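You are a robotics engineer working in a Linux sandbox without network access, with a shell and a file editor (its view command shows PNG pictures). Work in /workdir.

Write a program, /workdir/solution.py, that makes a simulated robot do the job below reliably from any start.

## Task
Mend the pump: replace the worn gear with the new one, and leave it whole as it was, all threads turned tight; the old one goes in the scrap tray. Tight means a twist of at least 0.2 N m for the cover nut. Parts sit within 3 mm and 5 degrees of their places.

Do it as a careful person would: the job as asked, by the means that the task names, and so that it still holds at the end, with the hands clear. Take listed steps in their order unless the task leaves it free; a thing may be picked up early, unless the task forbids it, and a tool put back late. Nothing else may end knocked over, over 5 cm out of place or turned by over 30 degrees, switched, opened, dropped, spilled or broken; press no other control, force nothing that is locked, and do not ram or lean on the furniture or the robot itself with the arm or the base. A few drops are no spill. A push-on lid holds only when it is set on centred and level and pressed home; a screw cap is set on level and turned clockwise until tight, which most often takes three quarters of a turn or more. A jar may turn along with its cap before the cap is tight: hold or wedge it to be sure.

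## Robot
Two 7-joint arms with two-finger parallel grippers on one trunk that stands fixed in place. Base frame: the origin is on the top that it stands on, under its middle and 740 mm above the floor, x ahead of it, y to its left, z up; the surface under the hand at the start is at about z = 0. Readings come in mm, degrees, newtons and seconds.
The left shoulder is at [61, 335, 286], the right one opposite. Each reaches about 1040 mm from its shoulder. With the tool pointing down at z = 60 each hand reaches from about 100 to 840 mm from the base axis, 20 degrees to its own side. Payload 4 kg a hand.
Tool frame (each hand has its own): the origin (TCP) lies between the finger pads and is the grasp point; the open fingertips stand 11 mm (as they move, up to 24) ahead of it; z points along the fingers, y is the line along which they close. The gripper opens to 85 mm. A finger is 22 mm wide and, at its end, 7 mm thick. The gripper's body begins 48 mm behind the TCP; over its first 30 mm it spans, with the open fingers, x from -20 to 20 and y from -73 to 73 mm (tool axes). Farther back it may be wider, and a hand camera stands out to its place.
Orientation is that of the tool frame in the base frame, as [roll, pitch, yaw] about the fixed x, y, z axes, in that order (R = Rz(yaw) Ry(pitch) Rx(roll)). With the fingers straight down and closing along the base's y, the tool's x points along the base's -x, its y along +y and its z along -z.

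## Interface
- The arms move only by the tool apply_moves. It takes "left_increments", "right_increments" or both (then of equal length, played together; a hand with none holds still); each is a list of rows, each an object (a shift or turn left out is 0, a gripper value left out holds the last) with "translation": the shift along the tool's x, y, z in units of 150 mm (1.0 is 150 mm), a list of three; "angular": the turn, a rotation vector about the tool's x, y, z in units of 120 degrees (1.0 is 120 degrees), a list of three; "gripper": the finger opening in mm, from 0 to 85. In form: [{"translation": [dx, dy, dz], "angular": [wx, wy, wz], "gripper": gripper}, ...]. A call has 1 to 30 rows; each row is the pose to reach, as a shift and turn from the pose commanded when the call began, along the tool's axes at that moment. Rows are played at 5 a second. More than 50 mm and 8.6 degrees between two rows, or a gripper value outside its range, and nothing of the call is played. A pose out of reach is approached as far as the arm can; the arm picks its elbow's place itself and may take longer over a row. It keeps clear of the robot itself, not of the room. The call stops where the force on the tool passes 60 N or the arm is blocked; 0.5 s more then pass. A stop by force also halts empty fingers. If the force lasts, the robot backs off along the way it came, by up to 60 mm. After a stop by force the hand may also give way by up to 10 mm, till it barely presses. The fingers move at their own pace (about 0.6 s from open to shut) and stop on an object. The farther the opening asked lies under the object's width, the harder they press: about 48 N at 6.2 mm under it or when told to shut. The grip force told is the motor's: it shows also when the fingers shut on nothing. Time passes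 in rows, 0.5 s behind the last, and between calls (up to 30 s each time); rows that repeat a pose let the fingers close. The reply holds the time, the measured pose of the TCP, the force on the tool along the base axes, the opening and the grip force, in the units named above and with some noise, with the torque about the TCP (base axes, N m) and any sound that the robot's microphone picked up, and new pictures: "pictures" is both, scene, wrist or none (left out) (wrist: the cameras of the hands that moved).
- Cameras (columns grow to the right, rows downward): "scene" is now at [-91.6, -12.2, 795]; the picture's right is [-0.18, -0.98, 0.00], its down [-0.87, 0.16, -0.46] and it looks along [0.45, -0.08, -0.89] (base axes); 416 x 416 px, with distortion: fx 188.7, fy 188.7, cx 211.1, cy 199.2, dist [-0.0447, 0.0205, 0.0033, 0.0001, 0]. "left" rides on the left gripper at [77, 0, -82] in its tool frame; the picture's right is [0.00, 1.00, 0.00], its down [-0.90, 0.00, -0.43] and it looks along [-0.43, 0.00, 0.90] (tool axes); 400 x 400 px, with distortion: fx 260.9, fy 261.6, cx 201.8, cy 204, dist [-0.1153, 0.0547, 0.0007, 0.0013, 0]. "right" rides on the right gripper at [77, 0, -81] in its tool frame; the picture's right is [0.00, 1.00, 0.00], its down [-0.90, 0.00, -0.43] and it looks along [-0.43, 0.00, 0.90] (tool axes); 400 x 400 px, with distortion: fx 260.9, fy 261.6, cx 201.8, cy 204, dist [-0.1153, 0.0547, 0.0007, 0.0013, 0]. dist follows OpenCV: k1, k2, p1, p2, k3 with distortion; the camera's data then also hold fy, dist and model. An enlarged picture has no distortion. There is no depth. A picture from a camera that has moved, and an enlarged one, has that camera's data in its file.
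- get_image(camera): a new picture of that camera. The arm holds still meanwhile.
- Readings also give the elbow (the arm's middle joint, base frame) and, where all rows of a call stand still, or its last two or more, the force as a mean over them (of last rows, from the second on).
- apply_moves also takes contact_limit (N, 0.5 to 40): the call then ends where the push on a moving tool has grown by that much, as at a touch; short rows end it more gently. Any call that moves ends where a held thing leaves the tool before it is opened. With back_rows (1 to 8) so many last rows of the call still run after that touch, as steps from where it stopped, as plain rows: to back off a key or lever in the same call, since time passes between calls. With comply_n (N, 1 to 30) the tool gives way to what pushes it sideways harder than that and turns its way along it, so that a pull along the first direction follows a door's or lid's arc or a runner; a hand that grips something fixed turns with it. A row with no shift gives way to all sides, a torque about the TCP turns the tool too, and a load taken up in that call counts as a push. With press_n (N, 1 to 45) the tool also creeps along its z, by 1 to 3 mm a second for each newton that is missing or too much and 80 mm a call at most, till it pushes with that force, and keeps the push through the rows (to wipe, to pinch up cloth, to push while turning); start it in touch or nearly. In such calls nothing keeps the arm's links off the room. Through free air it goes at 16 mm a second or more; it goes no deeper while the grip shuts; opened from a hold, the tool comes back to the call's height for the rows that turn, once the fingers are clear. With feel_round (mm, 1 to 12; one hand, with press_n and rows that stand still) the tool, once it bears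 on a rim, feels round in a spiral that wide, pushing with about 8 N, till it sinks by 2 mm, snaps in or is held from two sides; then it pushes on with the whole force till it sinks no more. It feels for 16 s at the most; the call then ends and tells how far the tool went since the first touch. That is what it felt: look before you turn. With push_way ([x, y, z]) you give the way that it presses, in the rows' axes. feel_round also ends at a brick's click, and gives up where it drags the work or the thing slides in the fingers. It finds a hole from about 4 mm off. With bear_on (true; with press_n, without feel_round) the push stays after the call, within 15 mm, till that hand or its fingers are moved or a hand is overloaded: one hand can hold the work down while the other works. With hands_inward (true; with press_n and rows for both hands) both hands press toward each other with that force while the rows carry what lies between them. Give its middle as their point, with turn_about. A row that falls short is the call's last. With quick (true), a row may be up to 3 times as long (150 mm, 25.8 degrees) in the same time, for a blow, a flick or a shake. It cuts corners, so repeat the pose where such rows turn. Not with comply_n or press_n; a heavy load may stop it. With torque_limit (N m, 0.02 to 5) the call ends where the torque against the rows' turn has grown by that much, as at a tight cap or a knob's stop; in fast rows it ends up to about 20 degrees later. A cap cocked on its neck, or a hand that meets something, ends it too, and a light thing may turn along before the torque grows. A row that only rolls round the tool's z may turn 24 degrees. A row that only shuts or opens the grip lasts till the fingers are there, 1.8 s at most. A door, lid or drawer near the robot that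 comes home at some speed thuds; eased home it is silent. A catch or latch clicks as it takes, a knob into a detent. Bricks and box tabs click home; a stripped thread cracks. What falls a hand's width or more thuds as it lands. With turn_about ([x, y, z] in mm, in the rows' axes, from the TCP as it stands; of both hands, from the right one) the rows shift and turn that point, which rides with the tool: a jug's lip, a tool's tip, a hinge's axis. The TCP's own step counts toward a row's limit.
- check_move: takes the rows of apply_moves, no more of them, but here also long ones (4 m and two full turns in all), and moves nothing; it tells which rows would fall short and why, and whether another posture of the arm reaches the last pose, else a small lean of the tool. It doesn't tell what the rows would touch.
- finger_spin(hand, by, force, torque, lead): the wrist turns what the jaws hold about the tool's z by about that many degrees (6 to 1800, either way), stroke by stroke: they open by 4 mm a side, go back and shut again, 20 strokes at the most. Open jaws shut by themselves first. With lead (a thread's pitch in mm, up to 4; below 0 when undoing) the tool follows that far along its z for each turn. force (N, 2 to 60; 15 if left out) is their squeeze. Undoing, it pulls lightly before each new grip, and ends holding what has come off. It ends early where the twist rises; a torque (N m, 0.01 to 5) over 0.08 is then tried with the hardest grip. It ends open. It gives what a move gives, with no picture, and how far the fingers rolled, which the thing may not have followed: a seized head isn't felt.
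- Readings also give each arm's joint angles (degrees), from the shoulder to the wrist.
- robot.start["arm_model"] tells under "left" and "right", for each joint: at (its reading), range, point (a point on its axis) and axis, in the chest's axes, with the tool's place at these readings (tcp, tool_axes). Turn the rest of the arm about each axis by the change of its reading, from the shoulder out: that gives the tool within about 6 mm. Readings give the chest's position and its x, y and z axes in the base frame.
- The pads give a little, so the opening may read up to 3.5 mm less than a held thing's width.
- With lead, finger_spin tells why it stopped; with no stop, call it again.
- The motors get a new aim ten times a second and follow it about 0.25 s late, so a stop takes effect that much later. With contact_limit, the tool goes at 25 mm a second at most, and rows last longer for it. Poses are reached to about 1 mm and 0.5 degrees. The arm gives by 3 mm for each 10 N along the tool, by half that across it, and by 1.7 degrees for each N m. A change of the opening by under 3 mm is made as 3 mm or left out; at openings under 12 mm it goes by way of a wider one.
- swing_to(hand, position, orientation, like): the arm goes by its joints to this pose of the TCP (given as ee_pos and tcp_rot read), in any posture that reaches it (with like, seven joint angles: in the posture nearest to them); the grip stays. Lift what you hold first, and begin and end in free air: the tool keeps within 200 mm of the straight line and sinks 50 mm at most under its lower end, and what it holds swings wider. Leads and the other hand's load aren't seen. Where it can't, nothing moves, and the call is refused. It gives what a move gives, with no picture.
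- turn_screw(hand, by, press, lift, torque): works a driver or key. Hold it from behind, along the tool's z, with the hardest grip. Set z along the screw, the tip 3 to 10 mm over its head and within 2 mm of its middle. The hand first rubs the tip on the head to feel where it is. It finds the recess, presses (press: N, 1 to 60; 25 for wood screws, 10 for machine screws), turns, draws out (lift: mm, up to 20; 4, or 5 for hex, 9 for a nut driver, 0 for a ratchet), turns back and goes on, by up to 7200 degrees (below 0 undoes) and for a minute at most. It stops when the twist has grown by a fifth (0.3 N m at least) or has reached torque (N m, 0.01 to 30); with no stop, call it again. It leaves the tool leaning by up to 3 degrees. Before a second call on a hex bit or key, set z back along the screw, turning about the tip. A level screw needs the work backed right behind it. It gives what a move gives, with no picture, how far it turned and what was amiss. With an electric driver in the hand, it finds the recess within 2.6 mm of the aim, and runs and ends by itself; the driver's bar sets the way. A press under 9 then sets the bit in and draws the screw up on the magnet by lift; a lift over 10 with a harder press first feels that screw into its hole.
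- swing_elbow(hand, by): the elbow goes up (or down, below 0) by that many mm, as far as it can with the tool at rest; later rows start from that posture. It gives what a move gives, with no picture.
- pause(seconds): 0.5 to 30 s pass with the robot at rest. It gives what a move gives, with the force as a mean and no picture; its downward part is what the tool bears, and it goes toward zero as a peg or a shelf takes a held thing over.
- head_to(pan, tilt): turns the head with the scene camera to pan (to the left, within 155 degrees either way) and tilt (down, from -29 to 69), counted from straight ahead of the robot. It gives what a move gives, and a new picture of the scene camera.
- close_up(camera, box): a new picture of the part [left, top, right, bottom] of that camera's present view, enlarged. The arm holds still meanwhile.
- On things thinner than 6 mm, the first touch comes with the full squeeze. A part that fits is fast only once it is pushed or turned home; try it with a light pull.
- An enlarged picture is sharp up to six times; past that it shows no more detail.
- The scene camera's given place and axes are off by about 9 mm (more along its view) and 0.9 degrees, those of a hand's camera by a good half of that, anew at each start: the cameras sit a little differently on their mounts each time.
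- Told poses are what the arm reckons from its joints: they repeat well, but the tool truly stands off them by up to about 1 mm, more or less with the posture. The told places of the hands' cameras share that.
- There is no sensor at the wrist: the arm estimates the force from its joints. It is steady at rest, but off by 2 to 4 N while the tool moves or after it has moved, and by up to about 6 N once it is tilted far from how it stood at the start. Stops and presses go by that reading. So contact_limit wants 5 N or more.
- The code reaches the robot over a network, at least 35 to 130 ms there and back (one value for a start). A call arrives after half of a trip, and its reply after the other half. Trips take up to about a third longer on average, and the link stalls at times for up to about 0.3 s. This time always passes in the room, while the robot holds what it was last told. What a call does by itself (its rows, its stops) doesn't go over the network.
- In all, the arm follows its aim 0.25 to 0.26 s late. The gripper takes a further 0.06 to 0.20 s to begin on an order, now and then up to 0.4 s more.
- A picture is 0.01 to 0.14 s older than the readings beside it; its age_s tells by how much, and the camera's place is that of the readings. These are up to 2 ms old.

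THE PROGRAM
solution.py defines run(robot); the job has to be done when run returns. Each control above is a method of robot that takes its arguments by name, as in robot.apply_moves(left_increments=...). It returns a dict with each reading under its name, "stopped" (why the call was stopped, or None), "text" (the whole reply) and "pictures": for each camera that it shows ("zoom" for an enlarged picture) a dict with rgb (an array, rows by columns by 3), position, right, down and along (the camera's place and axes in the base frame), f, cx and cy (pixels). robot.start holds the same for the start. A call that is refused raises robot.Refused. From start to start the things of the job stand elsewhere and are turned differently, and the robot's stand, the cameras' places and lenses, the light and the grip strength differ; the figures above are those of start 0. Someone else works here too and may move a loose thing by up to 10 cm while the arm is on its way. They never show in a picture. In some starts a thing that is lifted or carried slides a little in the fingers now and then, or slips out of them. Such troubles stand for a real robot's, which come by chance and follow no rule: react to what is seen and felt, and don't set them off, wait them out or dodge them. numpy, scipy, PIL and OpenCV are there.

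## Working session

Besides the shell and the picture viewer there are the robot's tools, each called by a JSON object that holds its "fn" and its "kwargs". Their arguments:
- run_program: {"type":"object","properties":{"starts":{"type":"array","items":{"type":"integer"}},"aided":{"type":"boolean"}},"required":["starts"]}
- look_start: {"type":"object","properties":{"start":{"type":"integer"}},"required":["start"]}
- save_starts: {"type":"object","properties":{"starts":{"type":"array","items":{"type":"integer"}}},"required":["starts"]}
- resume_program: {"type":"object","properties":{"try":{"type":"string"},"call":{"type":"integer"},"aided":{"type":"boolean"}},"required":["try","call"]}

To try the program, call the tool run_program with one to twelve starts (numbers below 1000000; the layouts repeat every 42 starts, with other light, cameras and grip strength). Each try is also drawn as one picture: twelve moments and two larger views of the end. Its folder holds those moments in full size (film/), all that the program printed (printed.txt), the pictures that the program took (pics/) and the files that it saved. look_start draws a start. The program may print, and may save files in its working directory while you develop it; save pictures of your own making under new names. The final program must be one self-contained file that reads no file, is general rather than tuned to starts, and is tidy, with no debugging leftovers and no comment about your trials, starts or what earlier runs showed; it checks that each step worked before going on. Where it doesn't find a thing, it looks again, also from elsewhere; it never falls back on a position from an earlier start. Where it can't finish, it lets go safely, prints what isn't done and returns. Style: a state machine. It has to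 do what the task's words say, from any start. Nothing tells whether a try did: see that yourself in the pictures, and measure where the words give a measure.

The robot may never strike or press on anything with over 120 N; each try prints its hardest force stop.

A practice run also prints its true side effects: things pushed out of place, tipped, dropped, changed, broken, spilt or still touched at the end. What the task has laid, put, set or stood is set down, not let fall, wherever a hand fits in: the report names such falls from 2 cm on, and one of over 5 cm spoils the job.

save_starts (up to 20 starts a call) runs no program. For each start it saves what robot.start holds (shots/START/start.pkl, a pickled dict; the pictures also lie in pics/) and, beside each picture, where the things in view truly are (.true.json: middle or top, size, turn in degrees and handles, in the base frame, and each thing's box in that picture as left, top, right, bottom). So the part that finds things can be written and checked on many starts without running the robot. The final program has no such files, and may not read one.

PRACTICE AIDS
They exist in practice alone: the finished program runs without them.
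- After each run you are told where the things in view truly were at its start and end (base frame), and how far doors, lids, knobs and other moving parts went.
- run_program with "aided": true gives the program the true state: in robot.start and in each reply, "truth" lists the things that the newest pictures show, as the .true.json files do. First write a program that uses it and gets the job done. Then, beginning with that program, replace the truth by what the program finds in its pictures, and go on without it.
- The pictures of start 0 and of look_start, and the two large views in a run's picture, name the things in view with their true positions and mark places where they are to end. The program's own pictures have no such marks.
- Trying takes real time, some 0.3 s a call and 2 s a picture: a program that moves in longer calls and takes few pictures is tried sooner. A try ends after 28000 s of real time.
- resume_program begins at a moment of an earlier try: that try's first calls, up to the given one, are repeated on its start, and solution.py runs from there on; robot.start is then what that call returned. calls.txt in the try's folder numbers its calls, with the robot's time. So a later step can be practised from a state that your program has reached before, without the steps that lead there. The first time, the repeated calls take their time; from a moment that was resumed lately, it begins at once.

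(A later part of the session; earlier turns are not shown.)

```bash
cd /workdir; cat src/g_cell.py
```

```text
# ---------------------------------------------------------------------------
# The bench: what is known of it, and the skills of looking, taking and putting
# ---------------------------------------------------------------------------

REST_HEIGHT, HAND_ROOM, ELBOW_ROOM, SIDE_ROOM, TRUNK_ROOM = 400.0, 260.0, 170.0, 85.0, 160.0
POOR_FIT, GOOD_FIT, SURE_FIT = 0.45, 0.6, 0.7   # shares of a shape's edges that are found
TOUCH, PUSH = 7.0, 12.0                         # forces in N at which a feeling move ends
OVER_PUMP, LOW_LEVEL = 104.0, 15.0              # heights: to carry a thing over the pump; of one on the table


def distance_to_segment(point, a, b):
    point, a, b = point[:2], a[:2], b[:2]
    return norm(a + (b - a) * np.clip((point - a) @ (b - a) / ((b - a) @ (b - a)), 0, 1) - point)


class Bench:
    """The robot and the things before it."""

    def __init__(self, robot):
        self.link = Link(robot)
        self.arms = [Arm(self.link, "left"), Arm(self.link, "right")]
        self.scene = Camera(self.link)
        self.cameras = {arm: Camera(self.link, arm) for arm in self.arms}
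        self.worker, self.pump = self.arms[1], None
        self.leaflet, self.leaflet_doubt = None, 30.0
        self.nuts = [Part(COVER_NUT), Part(COVER_NUT)]
        self.cover, self.tray = Part(PUMP_COVER), Part(SCRAP_TRAY)
        self.new_gear, self.worn_gear, self.drive_gear = Part(NEW_GEAR), Part(WORN_GEAR), Part(DRIVE_GEAR)
        self.parts = [*self.nuts, self.cover, self.tray, self.new_gear, self.worn_gear, self.drive_gear]
        self.posts = [Solid.prism(circle(48, *arm.shoulder[:2], 8), 0, 340) for arm in self.arms]
        self.posts.append(Solid.prism(circle(45, corners=8), 0, 400))
        self.free_ys = [point[1] for arm in self.arms for point in (arm.shoulder, spot(arm.pose))]

    # What stands where

    def other(self, arm):
        return self.arms[1 - self.arms.index(arm)]

    def holder(self, part):
        return next((arm for arm in self.arms if arm.held is part), None)

    def part_solids(self, *without):
        return [solid for part in self.parts if part.pose is not None and part not in without
                for solid in part.kind.body.solids_at(part.pose)]

    def pictures(self):
        """The printed part of the leaflet, which has the colours of the real things."""
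        return [] if self.leaflet is None else [LEAFLET_PICTURES.moved(self.leaflet)]

    def solids(self, *without):
        pump = [] if self.pump is None else PUMP.solids_at(self.pump)
        return pump + self.posts + self.pictures() + self.part_solids(*without)

    def obstacles(self, *without):
        """All that the hands keep off. Far beside where they or any thing have been, there may be a wall."""
        right, left = min(self.free_ys) - SIDE_ROOM, max(self.free_ys) + SIDE_ROOM
        fixed = [Solid.prism(rectangle(-2000, 2000, *ys), 0, 2000) for ys in ((-2000, right), (left, 2000))]
        if self.leaflet is not None:
            fixed += LEAFLET.solids_at(self.leaflet) + LEAFLET.solids_at(self.leaflet @ shift(y=-self.leaflet_doubt))
        return self.solids(*without, *(arm.held for arm in self.arms)) + fixed

    # Moving

    def rise(self, arm, height):
        top = raised(arm.aim, height)
        if top[2, 3] > arm.aim[2, 3]:
            arm.play(line(arm.aim, top))

    def rest(self, arm, room=lambda pose: 0.0, least=-1.0):
        """Puts the hand high before its shoulder, or farther out if that gives more room than the least."""
        obstacles = self.obstacles()
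        poses = [arm.from_polar(radius, arm.outward * azimuth, REST_HEIGHT, 0)
                 for azimuth in range(-10, 91, 10) for radius in (300, 380, 460)]
        goal = max((pose for pose in poses if arm.is_clear(pose, 85, obstacles, 8.0)), key=room, default=poses[0])
        if room(goal) > least and rows_between(arm.aim, goal) > 0.5:
            high = raised(arm.aim, REST_HEIGHT)
            arm.travel(arm.route(goal, arm.gap, obstacles) or line(arm.aim, high) + arm.arc(high, goal))

    def rest_both(self):
        """Clears the scene camera's view; the hand that is farther across goes first."""
        for arm in sorted(self.arms, key=lambda arm: arm.outward * arm.aim[1, 3]):
            with contextlib.suppress(Setback):
                self.rest(arm)

    def unwind(self, arm):
        """Gets an arm out of a wound-up posture, high above the bench; tells whether it did."""
        if not arm.is_wound_up():
            return False
        self.rise(arm, REST_HEIGHT - 50)
        arm.unwind()
        return not arm.is_wound_up()

    def come_out(self, arm):
        """Brings a hand before its shoulder, from where most ways are open; tells whether it moved."""
        obstacles, twists = self.obstacles(), sorted(range(-150, 151, 50), key=lambda twist: abs(twist - arm.twist()))
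        for height, radius, twist in itertools.product((220, REST_HEIGHT), (300, 220, 160), twists):
            goal = arm.from_polar(radius, 0, height, twist)
            route = arm.in_reach(goal) and arm.route(goal, arm.gap, obstacles)
            if route and arm.can_follow(route):
                arm.travel(route)
                return True
        return False

    def make_room(self, arm, target):
        """Takes the other hand and its elbow out of this arm's way to a pose."""
        other, ends = self.other(arm), [spot(target), place(target, [0, 0, -WRIST_BEHIND_TOOL])]

        def room(pose):
            radius, azimuth = other.polar(pose)[:2]
            elbow = other.shoulder + place(turn(z=azimuth), [radius - FOREARM, 0, 0])
            return min(1.0, *(distance_to_segment(point, arm.shoulder, end) / wanted
                              for point, wanted in ((spot(pose), HAND_ROOM), (elbow, ELBOW_ROOM)) for end in ends))

        self.rest(other, room, room(other.aim) + 0.1 if other.aim[2, 3] > REST_HEIGHT - 30 else -1.0)

    def begin(self, moves, *touched, first_try=True):
        """Goes to the hover pose of the cheapest move that can be made, and gives it; or None."""
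        around, beside, refusals, hemmed_in = self.obstacles(), self.obstacles(*touched), 0, None
        for move in sorted(moves, key=lambda move: move.cost):
            arm, last_leg = move.arm, line(move.hover, move.touch, 12.0)
            if not (arm.in_reach(move.hover) and arm.in_reach(move.touch)
                    and all(arm.is_clear(pose, move.gap, beside, 1.0) for pose in last_leg[::-1])
                    and arm.is_clear(move.hover, move.gap, around, 8.0)):
                continue
            route = arm.route(move.hover, move.gap, around)
            if route is None:
                hemmed_in = hemmed_in or arm
                continue
            self.make_room(arm, move.touch)
            if arm.can_follow(route + [move.hover, move.touch]):
                arm.travel(route, None if arm.held else move.gap)
                return move
            if self.unwind(arm):
                return self.begin(moves, *touched, first_try=first_try)
            refusals += 1
            if refusals > 30:
                break
        if first_try and hemmed_in and self.come_out(hemmed_in):
            return self.begin(moves, *touched, first_try=False)
        return None

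    def back_off(self, arm):
        """Draws the open hand back along its fingers, or up if a leaning hand has no room for that."""
        back = arm.aim @ shift(z=-HOVER)
        if lean_of(back) < 10 or (arm.is_clear(back, arm.gap, self.obstacles(), 8.0) and arm.can_follow([back])):
            arm.slide(back)
        else:
            self.rise(arm, arm.aim[2, 3] + HOVER)

    # Looking

    def look_moves(self, arm, point, radius, distance, unlike=(), twists=range(-150, 151, 30)):
        """Poses from which the hand's camera has a ball round the point in view."""
        mount, room = self.cameras[arm].mount, float(np.clip(0.66 - radius / distance, 0.05, 0.42))
        azimuth, hiding = bearing(point - arm.shoulder), self.posts + self.pictures()
        hiding += [] if self.pump is None or self.over_pump(point) else PUMP.solids_at(self.pump)
        rays = [(0, -room), (room, -0.8 * room), (-room, -0.8 * room)]
        if radius < 50 and not arm.held:
            rays.append((0, 0))
        moves = []
        for twist, lean, (x, y) in itertools.product(twists, (0, 15, -15, 30, -30, -45), rays):
            facing = turn(z=azimuth) @ turn(y=lean) @ turn(z=twist) @ FINGERS_DOWN
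            ray = (facing @ mount)[:3, :3] @ [x, y, 1] / norm([x, y, 1])
            eye, slant = point - distance * ray, angle_between(-ray, UP)
            if (slant < 55 and all(angle_between(ray, point - view.eye) > 30 for view in unlike)
                    and not any(solid.hides(point[None], eye, skin=-8.0)[0] for solid in hiding)):
                tool = shift(*(eye - place(facing, spot(mount)))) @ facing
                cost = arm.effort(tool) + 0.6 * slant + 60 * (arm is not self.worker)
                moves.append(Move(cost, arm, tool, tool, 85))
        return moves

    def look_at(self, point, radius, unlike=(), arms=None):
        """Brings a hand's camera over a point; gives the camera and its view."""
        arms = arms or [arm for arm in self.arms if not self.other(arm).held]
        for distance in (170 + 1.1 * radius, 260 + 1.1 * radius):
            move = self.begin([move for arm in arms for move in self.look_moves(arm, point, radius, distance, unlike)])
            if move:
                camera = self.cameras[move.arm]
                if self.pump is not None and not camera.calibrated:
                    self.calibrate(move.arm)
                    return self.look_at(point, radius, unlike, [move.arm])
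                return camera, camera.shoot()
        raise Setback("no hand can look at the place")

    def over_pump(self, point):
        if self.pump is None:
            return False
        x, y, _ = place(inverse(self.pump), point)
        return PLATE[0, 0] - 12 < x < PLATE[2, 0] + 12 and PLATE[0, 1] - 12 < y < PLATE[2, 1] + 12

    def views_round_pump(self, arm):
        camera, middle, views = self.cameras[arm], place(self.pump, [0, -10, 25]), []
        sense = -1 if arm.twist() > 0 else 1
        for twist, distance in ((-120, 270), (0, 230), (120, 270)):
            twists = sense * twist + np.array([0, -25, 25])
            if self.begin(self.look_moves(arm, middle, 105, distance, views[-1:], twists)
                          + self.look_moves(arm, middle, 105, distance + 70, views[-1:], twists)):
                views.append(camera.close_up(camera.shoot(), middle, 135))
        return views

    def calibrate(self, arm):
        """Finds how the hand's camera sits on its mount; the worker's also fixes the pump's pose and its front."""
        camera, shape = self.cameras[arm], Shape(1).add(PUMP, np.eye(4))
        for part in filter(self.is_seated, self.parts):
            shape.add(part.kind.shape, inverse(self.pump) @ part.pose)
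        camera.calibrated = True
        views = self.views_round_pump(arm)
        fits = max(([find_afloat(shape, view, self.pump @ turn(z=spin)) for view in views]
                    for spin in ((0, 180) if arm is self.worker else (0,))), key=lambda fits: sum(map(merit_of, fits)))
        good = [(view, pose) for view, (pose, share) in zip(views, fits) if share > SURE_FIT]
        if len(good) < 2:
            raise Setback("the pump is not to be seen well from two sides")
        numbers = mounting(*zip(*good))
        camera.correction = nudge(numbers[:6])
        if arm is self.worker:
            self.move_pump(flat_pose(*numbers[6:]))

    def move_pump(self, pose):
        """Takes a better pose for the pump, and for the parts that sit on it."""
        for part in self.parts:
            if self.is_seated(part):
                part.pose = pose @ inverse(self.pump) @ part.pose
        self.pump = pose

    def is_seated(self, part):
        return (part.sure and not self.holder(part) and self.over_pump(part.middle)
                and part.pose[2, 3] > 20 and tilt_of(part.pose) < 5)

    def refit_pump(self, view):
        pose, share = fit_pose(PUMP, [view], self.pump, on_table(2, 1), FINE_REACHES, self.part_solids())
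        if share > GOOD_FIT:
            self.move_pump(pose)

    def refit_leaflet(self, views):
        pose, share = fit_pose(LEAFLET, views, self.leaflet, on_table(15, 3), (30, 20, 12, 8, 5, 3))
        if share > GOOD_FIT:
            self.leaflet, self.leaflet_doubt = pose, 5.0

    def best_fit(self, part, views, seeds, spread, reaches):
        """The best pose refined from the seeds, with its merit from 0 to 1."""
        kind, others = part.kind, self.solids(part)
        spins = (0, 12, -12) if kind.symmetry == TOOTH_ANGLE else (0,)
        reaches = np.maximum(reaches, kind.slack)
        fits = [fit_pose(kind.shape, views, seed @ turn(z=spin), spread, reaches, others)
                for seed in seeds for spin in spins]
        return max(((pose, share * coloured(kind, views, pose, others)) for pose, share in fits
                    if self.has_room(kind, pose)), key=merit_of, default=(None, 0.0))

    def has_room(self, kind, pose, play=3.5):
        """Whether a thing could be at a pose without sticking in the table or the pump."""
        for seat in kind.seats:
            corners = kind.body.corners_at(inverse(self.pump @ seat) @ pose)
            if norm(corners.mean(0)[:2]) < 15 and corners[:, 2].min() > -play:
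                return True
        pump = PUMP.solids_at(self.pump)
        return all(solid.low[2] > -DEPTH_ERROR and all(solid.clears(other, -play) for other in pump)
                   for solid in kind.body.solids_at(pose))

    def check(self, arm, part):
        """Looks whether a thing is where it is thought to be, and corrects its pose."""
        camera = self.cameras[arm]
        view = camera.shoot()
        if self.over_pump(part.middle):
            self.refit_pump(view)
        view = camera.close_up(view, part.middle, 1.35 * part.kind.radius)
        seed, spread = part.pose, [3, 3, 0.5, 1, 1, 6]
        if tilt_of(seed) < 1.5:
            seed, spread = flat_pose(*seed[:2, 3], yaw_of(seed), seed[2, 3]), on_table(3, 6)
        pose, merit = self.best_fit(part, [view], [seed], spread, COARSE_REACHES[1:])
        part.sure = merit > GOOD_FIT
        if part.sure:
            part.pose = settled(part.kind, pose)
        return part.sure

    def check_hold(self, arm):
        """Measures how the held thing sits in the fingers."""
        camera, part = self.cameras[arm], arm.held
        view = camera.shoot()
        self.refit_pump(view)
        view = camera.close_up(view, part.middle, part.kind.radius + 12)
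        pose, merit = self.best_fit(part, [view], [part.pose], [1.5, 1.5, 1, 2, 2, 4], FINE_REACHES)
        if merit < SURE_FIT:
            slid = [arm.pose @ shift(x, 0, z) @ turn(y=pitch) @ arm.hold
                    for x, z, pitch in itertools.product((-4, 0, 4), (0, 5, 10), (-8, 0, 8))]
< truncated lines 287-368 >
... point, the likeliest first."""
        kind = part.kind
        for poses in ([self.pump @ seat for seat in kind.seats], [] if part.pose is None else [part.pose]):
            yield [pose for pose in poses if norm((spot(pose) - point)[:2]) < 60]
        if kind.is_round:
            found = [self.blobs_of(part, view) for view in views]
            if all(found):
                masks = [min(some, key=lambda blob: norm(blob[0] - point))[1] for some in found]
                poses = lying_poses(kind, views, masks)
                yield poses
                yield [shift(*(depth * view.ray(view.project(point)))) @ pose
                       for pose in poses for view in views for depth in (-9, 9)]
        elif kind is PUMP_COVER:
            levels = (0, HOUSING_TOP, STUD_TOP - 6) if self.over_pump(point) else (0,)
            yield resting_poses(kind, views[0], point, levels, [turn(), turn(x=180)], 3)
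            leanings = [turn(x=roll) for roll in range(22, 180, 22)] + [turn(y=pitch) for pitch in (15, 30, 150, 165)]
            yield resting_poses(kind, views[0], point, levels[:2], leanings, 1)
        else:
            yield resting_poses(kind, views[0], point, (0,), [turn()], 3)

    def pose_in(self, part, views, point):
        """The pose of a thing that may lie any way, from two views of it, with its merit."""
        best, spread = (None, 0.0), on_table(5, 5) if part is self.tray else [4, 4, 3, 6, 6, 10]
        for seeds in self.seeds(part, views, point):
            best = max(best, self.best_fit(part, views, seeds, spread, COARSE_REACHES), key=merit_of)
            if merit_of(best) > SURE_FIT:
                break
        for _ in range(2):
            if POOR_FIT < merit_of(best) < SURE_FIT:
                best = max(best, self.best_fit(part, views, shaken(part.kind, best[0]), spread, COARSE_REACHES[1:]),
                           key=merit_of)
        if part.kind.waists and merit_of(best) > POOR_FIT and tilt_of(best[0]) > 6:
            best = self.right_way_round(part, views, best)
        pose, merit = best
        if merit > GOOD_FIT and tilt_of(pose) < 6 and pose[2, 3] < 3:
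            standing = self.best_fit(part, views, [flat_pose(*pose[:2, 3], yaw_of(pose))], on_table(2, 4), FINE_REACHES)
            if merit_of(standing) > max(GOOD_FIT, merit - 0.2):
                return standing
        return best

    def right_way_round(self, part, views, fit):
        """Of a fit and its reverse, the one that leaves less of the thing out; in doubt the upright one."""
        waist = shift(z=part.kind.waists[0].height)
        reverse = fit[0] @ waist @ turn(x=180) @ inverse(waist)
        fits = [fit, self.best_fit(part, views, [reverse], [2, 2, 2, 4, 4, 10], FINE_REACHES)]
        return max((fit for fit in fits if fit[0] is not None),
                   key=lambda fit: merit_of(fit) - 4 * left_out(part.kind, views, fit[0]) + 0.03 * fit[0][2, 2])

    def locate(self, part):
        """Makes sure where a thing is, searching wider and wider."""
        if part.sure:
            return
        tried, expected = [], spot(self.pump) if part.pose is None else part.middle
        for view in self.search_views([] if part.pose is None else [expected]):
            for point in sorted(self.sightings(part, view), key=lambda point: norm(point - expected))[:3]:
                if norm(point - expected) < part.kind.stray and sum(norm(point - other) < 30 for other in tried) < 2:
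                    tried.append(point)
                    try:
                        if self.measure(part, point):
                            return
                    except Setback:
                        continue
        raise Setback(f"the {part.kind.name} is not to be found")

    def free_spot(self, part, arms):
        """A bare place on the table near the pump that these arms can reach from above."""
        to_flip = part is self.cover and tilt_of(part.pose) > 90
        x, y = np.add(part.kind.room, [25 * to_flip, 0])
        room, obstacles = Solid.prism(rectangle(-x, x, -y, y), 0, 100), self.obstacles(part)

        def spot_at(point):
            """Square to the pump; but across the arm for a flip, since the hand leans best sideways."""
            yaw = bearing(point - self.worker.shoulder) + 90 if to_flip else yaw_of(self.pump)
            return flat_pose(*point[:2], yaw)

        def cost(pose):
            radii = {arm: norm((spot(pose) - arm.shoulder)[:2]) for arm in self.arms}
            cramped = sum(max(0.0, 320 - radius) for radius in radii.values()) + max(0.0, TRUNK_ROOM - pose[0, 3])
            stretched = sum(max(0.0, radii[arm] - 600) for arm in arms)
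            return norm(spot(pose) - spot(self.pump)) + 0.5 * norm(spot(pose) - part.middle) + 2 * (cramped + stretched)

        def usable(pose):
            hands = [pose @ shift(z=35) @ turn(z=yaw) @ FINGERS_DOWN for yaw in (0, 180)]
            return all(room.moved(pose).clears(other, 0) for other in obstacles) and all(
                any(arm.in_reach(hand) and arm.is_clear(hand, 60, obstacles, 8.0) for hand in hands) for arm in arms)

        spots = filter(usable, sorted(map(spot_at, place(self.pump, grid(330, 330, 15))), key=cost))
        spots, corners = list(itertools.islice(spots, 150)), grid(x, y, 4)
        for _ in range(8):
            if not spots:
                break
            _, view = self.look_at(spot(spots[0]), np.hypot(x, y) + 10)
            solids, unevenness = self.solids(), clutter(view)
            for k, pose in enumerate(list(spots)):
                points = place(pose, corners)
                seen = view.sees(points, solids)
                if seen.mean() > (0.6 if k == 0 else 0.9):
                    if sample(unevenness, view.project(points[seen])).max() < 1:
                        return pose
                elif k > 0:
                    continue
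                spots = [other for other in spots if other is not pose]
        part.sure = False
        raise Setback(f"there is no free place for the {part.kind.name}")

    # Taking and putting

    def take(self, part, moves):
        """Takes a thing by the best of these grasps and lifts it; gives the arm, or None if none will do."""
        move = self.begin([replace(move, cost=move.cost + part.risk(move)) for move in moves], part)
        if move is None:
            return None
        arm, before = move.arm, part.pose
        if not self.cameras[arm].calibrated:
            self.calibrate(arm)
            return self.take(part, moves)
        if not self.check(arm, part):
            raise Setback(f"the {part.kind.name} is no longer where it was")
        waist = [0, 0, move.grip.height]
        touch = shift(*(place(part.pose, waist) - place(before, waist))) @ move.touch
        part.sure = False
        part.failed_grasps.append(touch)
        arm.slide(touch @ shift(z=-45))
        if arm.feel_to(touch, PUSH) > 3.5:
            raise Setback(f"the fingers met something on the way to the {part.kind.name}")
        arm.take_hold(part, move.grip.width)
        self.lift(arm)
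        part.failed_grasps = []
        return arm

    def lift(self, arm):
        """Draws the held thing up, gently for as long as it may still be caught."""
        seated = self.over_pump(arm.held.middle)
        if seated and 3 < tilt_of(arm.held.pose) < 20:
            self.level_out(arm)
        if seated and arm.feel_to(shift(z=32) @ arm.aim, 25) > 4:
            raise Setback(f"the {arm.held.kind.name} does not come off")
        arm.slide(shift(z=max(5.0, (OVER_PUMP if seated else 55) - arm.held.pose[2, 3])) @ arm.aim)

    def level_out(self, arm):
        """Frees a cocked thing by raising its low side."""
        part = arm.held
        corners = part.kind.body.solids_at(part.pose)[0].corners
        pivot = shift(*corners[corners[:, 2].argmax()])
        level = pivot @ turn_onto(part.pose[:3, 2], UP) @ inverse(pivot) @ arm.aim
        arm.play([between(arm.aim, level, share) for share in np.linspace(0.2, 1, 5)], contact_limit=25)

    def carry_over(self, arm, tools, point, level, height):
        """Carries the held thing over a point, turned as the best of these (cost, tool) pairs turns it."""
        kind, moves = arm.held.kind, []
        for cost, tool in tools:
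            pose = standing_on(level, kind, tool @ arm.hold)
            touch = shift(*(point - kind.body.corners_at(pose).mean(0))[:2]) @ pose @ inverse(arm.hold)
            moves.append(Move(cost + arm.effort(touch), arm, shift(z=height) @ touch, touch, arm.held_width + 18))
        return self.begin(moves)

    def lower(self, move):
        """Lowers the held thing till it bears, lets go and backs off."""
        arm, part, below = move.arm, move.arm.held, shift(z=-8) @ move.touch
        arm.slide(shift(z=25) @ move.touch)
        if arm.feel_to(below, TOUCH) > 12 and arm.feel_to(below, PUSH) > 24:
            raise Setback(f"the {part.kind.name} met something on its way down")
        arm.let_go(move.gap)
        part.pose, part.sure = move.touch @ arm.hold, False
        self.back_off(arm)

    def set_down(self, arm, pose):
        """Sets the held thing on a free spot, as upright as the grasp allows."""
        part, tools = arm.held, []
        for tilt, tool in rests_in_reach(part.kind, arm.hold, arm.held_width):
            square = turn(z=yaw_of(pose) - yaw_of(tool @ arm.hold)) @ tool
            tools += [(3 * tilt + 4 * abs(wrap(yaw, 180)) * (not part.kind.is_round), turn(z=yaw) @ square)
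                      for yaw in range(0, 360, 20)]
        move = self.carry_over(arm, tools, spot(pose), 0, 55)
        if move is None:
            raise Setback(f"the {part.kind.name} cannot be brought to the free place")
        self.lower(move)
        if tilt_of(part.pose) < 5:
            self.check(arm, part)

    def grasps(self, arm, part, to_right=True):
        heading = yaw_of(self.pump) if self.is_seated(part) else None
        straight = [move for move in straight_grasps(arm, part, heading) if arm.in_reach(move.touch)]
        waist = [] if self.is_seated(part) else waist_grasps(arm, part, to_right)
        for move in waist:
            move.cost += 100
        return straight + waist

    def set_aside(self, part, receiver):
        """Brings a thing to a free spot that the receiving arm reaches."""
        arm = self.holder(part)
        if arm:
            return self.set_down(arm, self.free_spot(part, {arm, receiver}))
        self.locate(part)
        for arm in (self.worker, self.other(self.worker)):
            if self.grasps(arm, part):
                pose = self.free_spot(part, {arm, receiver})
                if self.take(part, self.grasps(arm, part)):
                    return self.set_down(arm, pose)
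        part.sure = False
        raise Setback(f"no hand can take the {part.kind.name}")

    def put_in_tray(self, arm):
        """Sets the held thing into the tray; tells whether this arm gets there."""
        for _ in range(3):
            self.locate(self.tray)
            way = spot(self.tray.pose) - arm.shoulder
            tools = [(0, turn(z=bearing(way)) @ turn(y=lean) @ turn(z=twist) @ FINGERS_DOWN)
                     for lean in range(-40, 41, 8) for twist in range(-150, 151, 30)]
            move = self.carry_over(arm, tools, spot(self.tray.pose), TRAY_FLOOR, 42)
            if move is None:
                return False
            before = spot(self.tray.pose)
            if self.check(arm, self.tray) and norm(spot(self.tray.pose) - before) < 8:
                self.lower(move)
                return True
        raise Setback("the tray does not stay where it is seen")

    def tray_holds_something(self):
        camera, view = self.look_at(self.tray.middle, self.tray.kind.radius)
        if not self.check(camera.arm, self.tray):
            raise Setback("the tray is no longer where it was")
        floor = place(self.tray.pose, grid(*np.subtract(TRAY_INSIDE, 6), 2) + (TRAY_FLOOR + 3) * UP)
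        floor = floor[view.sees(floor, TRAY.solids_at(self.tray.pose)[1:])]
        return 4 * (1 - sample(scarlet(view), view.project(floor))).sum() > 300

    def is_in_tray(self, part):
        x, y, z = place(inverse(self.tray.pose), part.middle)
        return abs(x) < TRAY_INSIDE[0] and abs(y) < TRAY_INSIDE[1] and z < TRAY_RIM

    # Fitting

    def sits_at(self, part, seat, height_play=2.5, side_play=5.0):
        x, y, z = spot(inverse(self.pump @ seat) @ part.pose)
        return part.sure and np.hypot(x, y) < side_play and -5 < z < height_play and tilt_of(part.pose) < 5

    def recheck(self, part):
        camera, _ = self.look_at(part.middle, part.kind.radius + 25)
        return self.check(camera.arm, part)

    def insert(self, arm, seat, entry):
        """Puts the held part down to its seat on the pump; it first meets the pump at the entry's height."""
        part, along = arm.held, yaw_of(self.pump)

        def tools():
            return [self.pump @ seat @ turn(z=spin) @ inverse(arm.hold)
                    for spin in np.arange(0, 360, part.kind.symmetry)]

        def above(tool, height):
            return shift(z=height - seat[2, 3]) @ tool

        def cost(tool):
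            reversed_cover = part is self.cover and abs(wrap(yaw_of(tool @ arm.hold) - along)) > 90
            return arm.effort(tool) + 3 * abs(wrap(yaw_of(tool) - along, 180)) + 500 * reversed_cover

        if not self.begin([Move(cost(tool), arm, above(tool, OVER_PUMP), tool, part.kind.straight.opening)
                           for tool in tools()]):
            raise Setback(f"the {part.kind.name} cannot be brought over the pump")
        for _ in range(3):
            self.check_hold(arm)
            tool = min(tools(), key=lambda tool: norm(turn_of(inverse(arm.aim) @ tool)))
            aligned = above(tool, OVER_PUMP - 8)
            arm.travel(line(arm.aim, aligned) + line(aligned, above(tool, entry + 6)))
            if self.push_home(arm, tool):
                arm.let_go(part.kind.straight.opening)
                part.pose = tool @ arm.hold
                self.back_off(arm)
                part.sure = self.check(arm, part) and self.sits_at(part, seat, side_play=2.0)
                return
            self.lift(arm)
        raise Setback(f"the {part.kind.name} does not go home")

    def push_home(self, arm, tool):
        def home():
            return arm.pose[2, 3] < tool[2, 3] + 3.5

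        def down():
            return (-arm.aim[2, :3]).tolist()

        arm.feel_to(shift(z=-7) @ tool, PUSH)
        if not home() and arm.held.kind.symmetry == TOOTH_ANGLE:
            part = arm.held.pose
            rocking = [part @ turn(z=angle) @ inverse(part) @ arm.aim for angle in
                       (2, 4, 6, 8, 10, 5, 0, -2, -4, -6, -8, -10, -5, 0)]
            arm.play(rocking, press_n=6, push_way=down())
        if not home():
            arm.play([arm.aim] * 2, press_n=10, feel_round=3, push_way=down())
        return home()
```

```bash
cd /workdir; sed -n 285,370p src/g_cell.py; grep -n "" runs/046_start93854/calls.txt | wc -l; sed -n 1,5p runs/046_start93854/calls.txt | cut -c1-300
```

```text
            slid = [arm.pose @ shift(x, 0, z) @ turn(y=pitch) @ arm.hold
                    for x, z, pitch in itertools.product((-4, 0, 4), (0, 5, 10), (-8, 0, 8))]
            pose, merit = max((pose, merit), self.best_fit(part, [view], slid, [3, 3, 3, 5, 5, 6], FINE_REACHES),
                              key=merit_of)
        if merit < POOR_FIT:
            raise Setback(f"the {part.kind.name} is not seen well in the fingers")
        part.pose, arm.hold = pose, inverse(arm.pose) @ pose

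    # Finding

    def scene_views(self):
        """Enlarged pictures of the bench, with the head turned this way and that."""
        for pan in (0, 50, -50):
            self.link.call("head_to", pan=pan, tilt=62)
            view = self.scene.shoot()
            for point in ([230, 190, 0], [230, -190, 0], [620, -190, 0], [620, 190, 0], [200, -520, 0], [200, 520, 0]):
                point = np.array(point, float)
                if view.lens.shows(view.project(point)):
                    self.rest_both()
                    yield self.scene.close_up(view, point, 300)

    def hand_views(self, points, radius):
        """Pictures from above of those points that a hand can look at."""
        for point in points:
            level = HOUSING_TOP if self.over_pump(point) else LOW_LEVEL
            with contextlib.suppress(Setback):
                yield self.look_at(np.array([*point[:2], level]), radius)[1]

    def search_views(self, likely=()):
        """Views in which to seek a thing: of its likely places, then of the whole bench by every camera."""
        yield from self.hand_views(likely, 70)
        yield from itertools.islice(self.scene_views(), 6)
        yield from self.hand_views([] if self.pump is None else [spot(self.pump)], 170)
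        yield from self.hand_views([arm.shoulder * [1, share, 0] + [ahead, 0, 0] for arm in self.arms
                                    for ahead, share in ((110, 0.55), (200, 1.0), (420, 0.5))], 170)
        yield from self.scene_views()

    def sightings(self, part, view):
        """Points at which the thing seems to be in a view."""
        if part.kind.tint:
            return [point for point, _ in self.blobs_of(part, view)]
        known = self.solids(part, *(other for other in self.parts if not other.sure and other is not self.tray))
        points = outlines(part.kind, view, known + ([] if self.leaflet is None else LEAFLET.solids_at(self.leaflet)))
        on_pump = place(self.pump, [0, 0, HOUSING_TOP + 10])
        return points + [on_pump] * bool(view.sees(on_pump[None], [])[0])

    def blobs_of(self, part, view):
        least, most = (1500, 40000) if part.kind is SCRAP_TRAY else (130, 3200)
        known = [solid for other in (*self.nuts, self.new_gear) if other is not part and other.sure
                 for solid in other.kind.body.solids_at(other.pose)]
        if part.pose is None and self.pump is not None:
            known += PUMP.solids_at(self.pump) + COVER.solids_at(self.cover.pose)
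        found = blobs(view, part.kind.tint, LOW_LEVEL, least, most, known + self.pictures())
        return [(self.likeliest_point(view, point), mask) for point, mask in found]

    def likeliest_point(self, view, point):
        """The point of the same ray at the pump's height if that is over the pump, else the point itself."""
        high = view.on_level(view.project(point), HOUSING_TOP)
        return high if self.over_pump(high) else point

    def measure(self, part, point):
        """Finds a thing's pose near a point from two sides; tells whether it is there."""
        kind, wide_views, views = part.kind, [], []
        self.free_ys += [point[1] - kind.radius, point[1] + kind.radius]
        for _ in range(2):
            camera, view = self.look_at(point, kind.radius + 25, views)
            if kind.tint:
                point = min(self.sightings(part, view), default=None,
                            key=lambda seen: norm(view.project(seen) - view.project(point)))
                if point is None:
                    return False
            wide_views.append(view)
            views.append(camera.close_up(view, point, 1.4 * kind.radius + 10))
        pose, merit = self.pose_in(part, views, point)
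        if merit < (GOOD_FIT if kind.tint else (GOOD_FIT + SURE_FIT) / 2):
            return False
        part.seen_at(settled(kind, pose))
        if self.leaflet is not None and LEAFLET.solids_at(self.leaflet)[0].holds(part.middle[None], 60)[0]:
            self.refit_leaflet(wide_views)
        part.strangers = strangers(wide_views, part.middle, kind.radius, self.solids())
        return True

    def seeds(self, part, views, point):
        """Lists of poses from which to fit a thing that is seen near a point, the likeliest first."""
        kind = part.kind
        for poses in ([self.pump @ seat for seat in kind.seats], [] if part.pose is None else [part.pose]):
783
1 0.8 s apply_moves
2 1.8 s apply_moves
3 7.0 s apply_moves
4 12.2 s apply_moves
5 13.2 s head_to
```

```bash
cd /workdir; cat src/h_job.py; cat src/f_parts.py
```

```text
# ---------------------------------------------------------------------------
# The job
# ---------------------------------------------------------------------------

class State(enum.Enum):
    SURVEY = "finding the pump"
    MEASURE_PUMP = "measuring the pump"
    FIND_NEW_GEAR = "finding the new gear"
    UNDO_NUT = "undoing the cover nuts"
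    PARK_NUT = "laying the cover nuts aside"
    PARK_COVER = "taking the cover off"
    LOOK_INSIDE = "finding the worn gear"
    SCRAP_WORN_GEAR = "putting the worn gear into the scrap tray"
    FIT_NEW_GEAR = "putting the new gear in"
    FIT_COVER = "putting the cover on"
    START_NUT = "putting the cover nuts on"
    TIGHTEN_NUT = "tightening the cover nuts"
    INSPECT = "looking the pump over"
    DONE = "done"


MOST_VISITS = 20
TURNING_GRIP = Grip(38, 26.5, 42)
TIGHT_TORQUES = (0.45, 0.45, 0.38, 0.32)    # N m; the later ones are for fingers that slip, all well over 0.2


class Job:
    """A state machine. Each state looks whether its aim is met, and else does one step toward it."""

    def __init__(self, robot):
        self.bench = Bench(robot)
        self.stud, self.pocket, self.scrapping_arm = 0, 0, None

    def run(self):
        state, visits, last_setback = State.SURVEY, collections.Counter(), None
        while state is not State.DONE:
            visits[state, self.stud] += 1
            if visits[state, self.stud] > MOST_VISITS:
                return self.give_up(state)
            try:
                state = getattr(self, state.name.lower())()
            except (Setback, ValueError) as setback:    # the latter from a picture that gives no solution
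                print(f"Setback while {state.value}: {setback}.")
                self.recover()
                if str(setback) == last_setback:
                    self.bench.rest_both()
                last_setback = str(setback)
        print("The pump is mended.")

    def give_up(self, state):
        self.recover()
        with contextlib.suppress(Setback):
            for arm in self.bench.arms:
                self.bench.rise(arm, REST_HEIGHT)
        states = list(State)
        print("Not done:", "; ".join(left.value for left in states[states.index(state):-1]) + ".")

    def recover(self):
        """Empties the hands without letting anything fall, and lifts them clear."""
        bench = self.bench
        for arm in bench.arms:
            with contextlib.suppress(Setback):
                bench.link.call("pause", seconds=0.5)
                arm.aim = arm.pose
                arm.mind_load(None)
                if arm.held:
                    bench.lift(arm)
                    bench.set_aside(arm.held, arm)
            with contextlib.suppress(Setback):
                if arm.held:
                    arm.held.sure = False
                    arm.feel_to(shift(z=-arm.held.pose[2, 3] - 10) @ arm.aim, PUSH)
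            with contextlib.suppress(Setback):
                if arm.held or arm.reading("finger_force") > 5:
                    arm.let_go(min(85.0, max(arm.gap + 16, 30.0)))
                bench.rise(arm, 170)

    # Seats

    @property
    def nut(self):
        return self.bench.nuts[self.stud]

    def nut_seat(self, height=NUT_SEAT):
        return shift(STUDS[self.stud], 0, height)

    def nut_is_on_stud(self):
        return self.bench.sits_at(self.nut, self.nut_seat(), THREAD_START - NUT_SEAT + 2.5)

    def is_aside(self, part):
        return not self.bench.over_pump(part.middle)

    # Getting to know the bench

    def survey(self):
        bench, pump = self.bench, None
        for arm in bench.arms:
            bench.rise(arm, REST_HEIGHT - 30)
        bench.rest_both()
        bench.link.call("head_to", pan=0, tilt=62)
        bench.leaflet = find_leaflet(bench.scene.close_up(bench.scene.shoot(), np.array([480.0, 0, 100]), 520))
        for view in bench.search_views():
            if pump is None:
                pump = find_pump(view, bench.pictures())
            if bench.tray.pose is None:
                bench.tray.pose = next((flat_pose(*point[:2], 0) for point in bench.sightings(bench.tray, view)), None)
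            if pump is not None and bench.tray.pose is not None:
                break
        if pump is None:
            raise Setback("the pump is not in view")
        bench.pump = pump
        bench.cover.seen_at(bench.pump @ shift(z=HOUSING_TOP))
        for nut, x in zip(bench.nuts, STUDS):
            nut.seen_at(bench.pump @ shift(x, 0, NUT_SEAT))
        bench.worker = self.scrapping_arm = min(bench.arms, key=self.awkwardness)
        return State.MEASURE_PUMP

    def awkwardness(self, arm):
        def radius(part):
            return norm((spot(part.pose) - arm.shoulder)[:2])

        tray = self.bench.tray
        return (sum(max(0.0, 300 - radius(nut), radius(nut) - 620) for nut in self.bench.nuts)
                + (0.0 if tray.pose is None else 0.1 * radius(tray)))

    def measure_pump(self):
        self.bench.calibrate(self.bench.worker)
        return State.FIND_NEW_GEAR

    def find_new_gear(self):
        self.bench.locate(self.bench.new_gear)
        return State.UNDO_NUT

    # Opening the pump

    def come_to_nut(self, sense):
        """Brings the open fingers round the nut, wound up for a stroke; gives the stroke's angle."""
        bench, arm = self.bench, self.bench.worker
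        for half in (150, 125, 100, 70):
            tool = self.turning_pose(-sense * half)
            if bench.begin([grasp(arm, tool, TURNING_GRIP)], self.nut):
                break
        else:
            raise Setback("the nut is out of reach")
        if not (bench.check(arm, self.nut) and self.nut_is_on_stud()):
            self.nut.sure = False
            raise Setback("the nut is not seen on its stud")
        tool = self.turning_pose(-sense * half)
        arm.slide(shift(z=25) @ tool)
        if arm.feel_to(tool, PUSH) > 3:
            raise Setback("the fingers met something at the nut")
        ends = [half + end for end in (150, 125, 100, 70) if arm.can_follow(arm.rolled(sense * (half + end)))]
        return half, max(ends, default=half)

    def turning_pose(self, twist):
        """The hand on the stud's axis at the nut's height."""
        height = np.clip(self.nut.pose[2, 3], NUT_SEAT, THREAD_START) + TURNING_GRIP.height
        point = spot(self.bench.pump @ self.nut_seat(height))
        return shift(*point) @ turn(z=bearing(point - self.bench.worker.shoulder) + twist) @ FINGERS_DOWN

    def stroke(self, angle, **limits):
        """Grips the nut and turns it; tells why the turn ended early, or None."""
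        arm = self.bench.worker
        arm.grip(TURNING_GRIP.width)
        before = arm.twist()
        why = arm.play(arm.rolled(angle, angle / 360 * THREAD_PITCH), **limits)
        self.nut.pose = shift(z=(arm.twist() - before) / 360 * THREAD_PITCH) @ self.nut.pose
        return why

    def wind_back(self, twist):
        arm = self.bench.worker
        arm.play([arm.aim, *arm.rolled(twist - arm.twist()), self.turning_pose(twist)], TURNING_GRIP.opening)

    def undo_nut(self):
        self.bench.locate(self.nut)
        if self.nut_is_on_stud():
            self.unscrew()
        return State.PARK_NUT

    def unscrew(self):
        """Turns the nut off its thread and lifts it."""
        bench, arm = self.bench, self.bench.worker
        half, angle = self.come_to_nut(1)
        for _ in range(int(12 * 360 / angle)):
            self.stroke(angle)
            if self.nut.pose[2, 3] > THREAD_START - 0.5 and self.nut_is_free():
                break
            self.wind_back(-half)
        else:
            raise Setback("the nut does not come free")
        self.nut.pose = bench.pump @ self.nut_seat(THREAD_START)
        arm.let_go(TURNING_GRIP.opening)
        arm.slide(shift(z=THREAD_START + COVER_NUT.straight.height + 2 - arm.aim[2, 3]) @ arm.aim)
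        self.nut.sure = False
        arm.take_hold(self.nut, COVER_NUT.straight.width)
        bench.lift(arm)

    def nut_is_free(self):
        """Pulls lightly: a nut that is off its thread rises with the hand."""
        arm = self.bench.worker
        aim, height, force = arm.aim, arm.pose[2, 3], arm.reading("contact_force")[2]
        arm.play([shift(z=2.5) @ aim, shift(z=5) @ aim, shift(z=5) @ aim])
        free = arm.pose[2, 3] > height + 3.2 and arm.reading("contact_force")[2] > force - 7
        arm.play([shift(z=2.5) @ aim, aim])
        return free

    def park_nut(self):
        bench = self.bench
        if not bench.holder(self.nut):
            bench.locate(self.nut)
            if self.nut_is_on_stud():
                return State.UNDO_NUT
            if self.is_aside(self.nut):
                self.stud = 1 - self.stud
                return State.UNDO_NUT if self.stud else State.PARK_COVER
        bench.set_aside(self.nut, bench.worker)
        return State.PARK_NUT

    def park_cover(self):
        bench = self.bench
        bench.locate(bench.cover)
        if self.is_aside(bench.cover):
            return State.LOOK_INSIDE
        bench.set_aside(bench.cover, bench.worker)
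        return State.PARK_COVER

    def look_inside(self):
        bench = self.bench
        middle = place(bench.pump, [0, 0, HOUSING_TOP])
        camera, view = bench.look_at(middle, 60)
        view = camera.close_up(view, middle, 50)
        rustiness = [sample(rust(view), view.project(place(bench.pump, at_height(circle(9, x), HOUSING_TOP)))).mean()
                     for x in POCKETS]
        if abs(rustiness[0] - rustiness[1]) < 0.2:
            raise Setback("neither gear looks worn")
        self.pocket = int(np.argmax(rustiness))
        bench.worn_gear.seen_at(bench.pump @ flat_pose(POCKETS[self.pocket], 0, TOOTH_ANGLE / 2, GEAR_SEAT))
        bench.drive_gear.seen_at(bench.pump @ shift(POCKETS[1 - self.pocket], 0, GEAR_SEAT))
        return State.SCRAP_WORN_GEAR

    # Changing the gear

    def scrap_worn_gear(self):
        bench, gear = self.bench, self.bench.worn_gear
        bench.locate(bench.tray)
        if not (bench.is_in_tray(gear) and bench.tray_holds_something()):
            bench.locate(gear)
        if bench.is_in_tray(gear):
            return State.FIT_NEW_GEAR
        arm = bench.take(gear, bench.grasps(self.scrapping_arm, gear, to_right=False))
        if arm and not bench.put_in_tray(arm):
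            self.scrapping_arm = bench.other(arm)
        if not arm or arm.held:
            bench.set_aside(gear, self.scrapping_arm)
        return State.SCRAP_WORN_GEAR

    def fit(self, part, seat, entry):
        """Puts a part on its seat if it can be taken squarely, and else stands it up within reach."""
        bench = self.bench
        heading = yaw_of(bench.pump) if bench.over_pump(part.middle) else None
        if bench.take(part, straight_grasps(bench.worker, part, heading)):
            bench.insert(bench.worker, seat, entry)
        else:
            bench.set_aside(part, bench.worker)

    def fit_new_gear(self):
        bench, gear = self.bench, self.bench.new_gear
        bench.locate(gear)
        if bench.sits_at(gear, shift(POCKETS[self.pocket], 0, GEAR_SEAT)):
            return State.FIT_COVER
        bench.recheck(bench.drive_gear)
        meshing = TOOTH_ANGLE / 2 - yaw_of(inverse(bench.pump) @ bench.drive_gear.pose)
        self.fit(gear, flat_pose(POCKETS[self.pocket], 0, meshing, GEAR_SEAT), HOUSING_TOP)
        return State.FIT_NEW_GEAR

    # Closing the pump

    def fit_cover(self):
        bench, seat = self.bench, shift(z=HOUSING_TOP)
        bench.locate(bench.cover)
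        if bench.sits_at(bench.cover, seat):
            return State.START_NUT
        self.fit(bench.cover, seat, STUD_TOP)
        return State.FIT_COVER

    def start_nut(self):
        self.bench.locate(self.nut)
        if self.nut_is_on_stud():
            return State.TIGHTEN_NUT
        self.fit(self.nut, self.nut_seat(THREAD_START), STUD_TOP)
        return State.START_NUT

    def tighten_nut(self):
        bench, arm = self.bench, self.bench.worker
        bench.locate(self.nut)
        if not self.nut_is_on_stud():
            return State.START_NUT
        half, angle = self.come_to_nut(-1)
        torques = iter(TIGHT_TORQUES)
        for _ in range(int(12 * 360 / angle)):
            overdue = self.nut.pose[2, 3] < NUT_SEAT - 1
            if self.stroke(-angle, torque_limit=0.4) or overdue:
                if self.nut_is_tight(next(torques, TIGHT_TORQUES[-1]) if overdue else TIGHT_TORQUES[0]):
                    break
            self.wind_back(half)
        else:
            raise Setback("the nut does not get tight")
        arm.set_gap(TURNING_GRIP.opening)
        bench.back_off(arm)
        self.nut.pose, self.nut.sure = bench.pump @ self.nut_seat(), False
        bench.locate(self.nut)
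        if not bench.sits_at(self.nut, self.nut_seat()):
            if self.nut_is_on_stud():
                self.unscrew()
            raise Setback("the nut got tight before it was down on the cover")
        self.stud = 1 - self.stud
        return State.START_NUT if self.stud else State.INSPECT

    def nut_is_tight(self, torque):
        """Tight means that the twist rises to the torque twice running."""
        arm = self.bench.worker
        for _ in range(2):
            reply = self.bench.link.call("finger_spin", hand=arm.side, by=90, force=25, torque=torque,
                                         lead=THREAD_PITCH)
            arm.aim = arm.pose
            if "torque" not in (reply["stopped"] or ""):
                return False
        return True

    def inspect(self):
        bench = self.bench
        if not (bench.recheck(bench.cover) and bench.sits_at(bench.cover, shift(z=HOUSING_TOP))):
            raise Setback("the cover is not seen on its seat")
        for arm in bench.arms:
            bench.rise(arm, REST_HEIGHT - 100)
        return State.DONE


def run(robot):
    Job(robot).run()


# ---------------------------------------------------------------------------
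# The loose things and the ways to grasp them
# ---------------------------------------------------------------------------

@dataclass(frozen=True)
class Grip:
    """A place to hold a thing: its height in the thing's frame, its width, the opening to come with."""
    height: float
    width: float
    opening: float
    aside: float = 0.0                  # how far off the thing's axis it lies
    spin: float = 0.0                   # how far the fingers' line is turned from the thing's y
    cost: float = 0.0                   # how much less it is liked than the others


@dataclass(frozen=True)
class Kind:
    """What is known of a sort of thing."""
    name: str
    shape: Shape
    body: Shape                         # a simpler solid, for silhouettes and clearances
    tint: Optional[Callable]            # its colour, if it has a telling one
    radius: float                       # of a ball that holds it
    symmetry: float                     # it looks the same after a turn by this angle
    straight: Optional[Grip] = None     # from above its top; the height is the TCP's
    waists: tuple = ()                  # grips that may come from any side; the first is at its widest
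    seats: tuple = ()                   # the poses at which it may sit on the pump
    rests: tuple = (0,)                 # the tilts at which it may be let go on the table
    room: tuple = (45, 45)              # half the table that it wants when set aside
    slack: float = 0.6                  # how far its edges may lie from those of its shape
    stray: float = 620.0                # how far from its last place it is sought

    @property
    def is_round(self):
        return self.symmetry < 180


def gear_kind(name, tint):
    return Kind(name, GEAR, TOOTHLESS_GEAR, tint, 26, TOOTH_ANGLE, Grip(51, 12, 30),
                (Grip(18.7, 35, 58), Grip(38, 12, 30, cost=150)), rests=(0, 43, 90, 123, 180),
                seats=tuple(shift(x, 0, GEAR_SEAT) for x in POCKETS), room=(50, 50))


NEW_GEAR, WORN_GEAR = gear_kind("new gear", brass), gear_kind("worn gear", rust)
DRIVE_GEAR = gear_kind("drive gear", None)
COVER_NUT = Kind("cover nut", NUT, NUT, brass, 20, 15, Grip(30, 26.5, 44),
                 (Grip(21.7, 26.5, 50), Grip(4, 14.6, 40)), rests=(0, 71, 90, 180),
                 seats=tuple(shift(x, 0, z) for x in STUDS for z in (NUT_SEAT, THREAD_START)))
PUMP_COVER = Kind("cover", COVER, COVER, None, 66, 180, Grip(32.5, 28, 50),
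                  (Grip(4.5, 52, 74, aside=30), Grip(17, 28, 50), Grip(17, 58, 80, spin=90)),
                  seats=(shift(z=HOUSING_TOP),), rests=(0, 60, 72, 180), room=(76, 52), slack=0.95, stray=320)
SCRAP_TRAY = Kind("scrap tray", TRAY, TRAY, scarlet, 88, 180, slack=2.2)


class Part:
    """A loose thing: where it was last known to be, and whether that is still to be trusted."""

    def __init__(self, kind):
        self.kind, self.pose, self.sure = kind, None, False
        self.strangers, self.failed_grasps = np.zeros((0, 3)), []

    def seen_at(self, pose):
        """Takes, of the poses that look like this one, the one turned least from the last."""
        spin = 0.0 if self.pose is None else yaw_of(inverse(self.pose) @ pose)
        self.pose, self.sure = pose @ turn(z=wrap(spin, self.kind.symmetry) - spin), True

    @property
    def middle(self):
        return self.kind.body.corners_at(self.pose).mean(0)

    def risk(self, move):
        """The added cost of a grasp that comes near unknown things, or that has failed before."""
        points = np.concatenate([place(inverse(move.touch @ shift(z=-back)), self.strangers) for back in (0, 20, 40)])
        near = sum(solid.holds(points, 5.0).sum() for solid in hand_shape(round(move.gap)).solids)
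        failures = sum(rows_between(move.touch, tool, 3.0) < 3 for tool in self.failed_grasps)
        return min(400.0, 8.0 * near) + 120.0 * failures


@dataclass
class Move:
    """The hand goes through the air to hover, and from there straight to touch."""
    cost: float
    arm: Arm
    hover: np.ndarray
    touch: np.ndarray
    gap: float
    grip: Optional[Grip] = None


HOVER, MOST_LEAN = 80.0, 61.0
PITCHES = (0, *(sign * pitch for pitch in range(12, 61, 8) for sign in (1, -1)))


def grasp(arm, tool, grip, cost=0.0):
    return Move(cost + grip.cost + arm.effort(tool), arm, tool @ shift(z=-HOVER), tool, grip.opening, grip)


def straight_grasps(arm, part, heading=None):
    """Grasps along the thing's axis; with a heading, the nearer to it or its opposite the better."""
    kind = part.kind
    if tilt_of(part.pose) > 50:
        return []
    first = TOOTH_ANGLE / 2 if kind.symmetry == TOOTH_ANGLE else 0.0
    tools = [part.pose @ shift(z=kind.straight.height) @ turn(z=spin) @ FINGERS_DOWN
             for spin in np.arange(first, 360, kind.symmetry)]
    return [grasp(arm, tool, kind.straight, 0 if heading is None else 3 * abs(wrap(yaw_of(tool) - heading, 180)))
            for tool in tools]


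def tool_for_tilt(hold, tilt):
    """The tool's turn, as upright as can be, that gives a held thing this tilt."""
    axis = (FINGERS_DOWN @ hold)[:3, 2]
    wanted = (turn(z=bearing(axis)) @ turn(y=tilt))[:3, 2]
    return turn_onto(axis, wanted) @ FINGERS_DOWN


def rests_in_reach(kind, hold, width):
    """The tilts at which a held thing can be set down with the hand off the table, as (tilt, tool)."""
    for tilt in kind.rests:
        tool = standing_on(0, kind, tool_for_tilt(hold, tilt) @ hold) @ inverse(hold)
        if lean_of(tool) <= MOST_LEAN and hand_shape(round(width)).corners_at(tool)[:, 2].min() > 1.5:
            yield tilt, tool


def pinches(part, grip):
    """Upright frames of the tool at the places of a grip where the fingers' line is nearly level."""
    spins = grip.spin + np.array([0, 180])
    if part.kind.is_round:
        spins = np.arange(0, 180, 18) + bearing(part.pose[2, :3]) * (10 < tilt_of(part.pose) < 170)
    for spin, sign in itertools.product(spins, (1, -1)):
        frame = part.pose @ turn(z=spin) @ shift(grip.aside, 0, grip.height)
        closing = sign * frame[:3, 1]
        if abs(closing[2]) < 0.35:
            level = turn(z=bearing(closing) + 90) @ FINGERS_DOWN
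            yield shift(*spot(frame)) @ turn_onto(level[:3, 1], closing) @ level


def waist_grasps(arm, part, to_right=True):
    """Grasps across the thing from any side; the more upright it can then be set, the better."""
    kind, body, middle, moves = part.kind, part.kind.body.solids_at(part.pose), part.middle, []
    for grip in kind.waists:
        hand, pads = hand_shape(round(grip.width)), hand_shape(round(grip.width) + 4).solids[:2]
        for pinch, pitch, depth, aside in itertools.product(pinches(part, grip), PITCHES, (10, 6, 2), (0, 7, -7)):
            tool = pinch @ turn(y=pitch) @ shift(aside, 0, depth - fingertips(grip.width))
            if (hand.corners_at(tool)[:, 2].min() < 1.5 or not arm.in_reach(tool)
                    or place(inverse(tool), middle)[2] < 0
                    or not all(pad.moved(tool).clears(solid, 1.5) for pad in pads for solid in body)):
                continue
            rest = next(rests_in_reach(kind, inverse(tool) @ part.pose, grip.width), None)
            if rest:
                righting = 2 * rest[0] + strain_of(rest[1]) if to_right else 0
                moves.append(grasp(arm, tool, grip, righting + 4 * (10 - depth) + 2 * abs(aside)))
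    return moves
```

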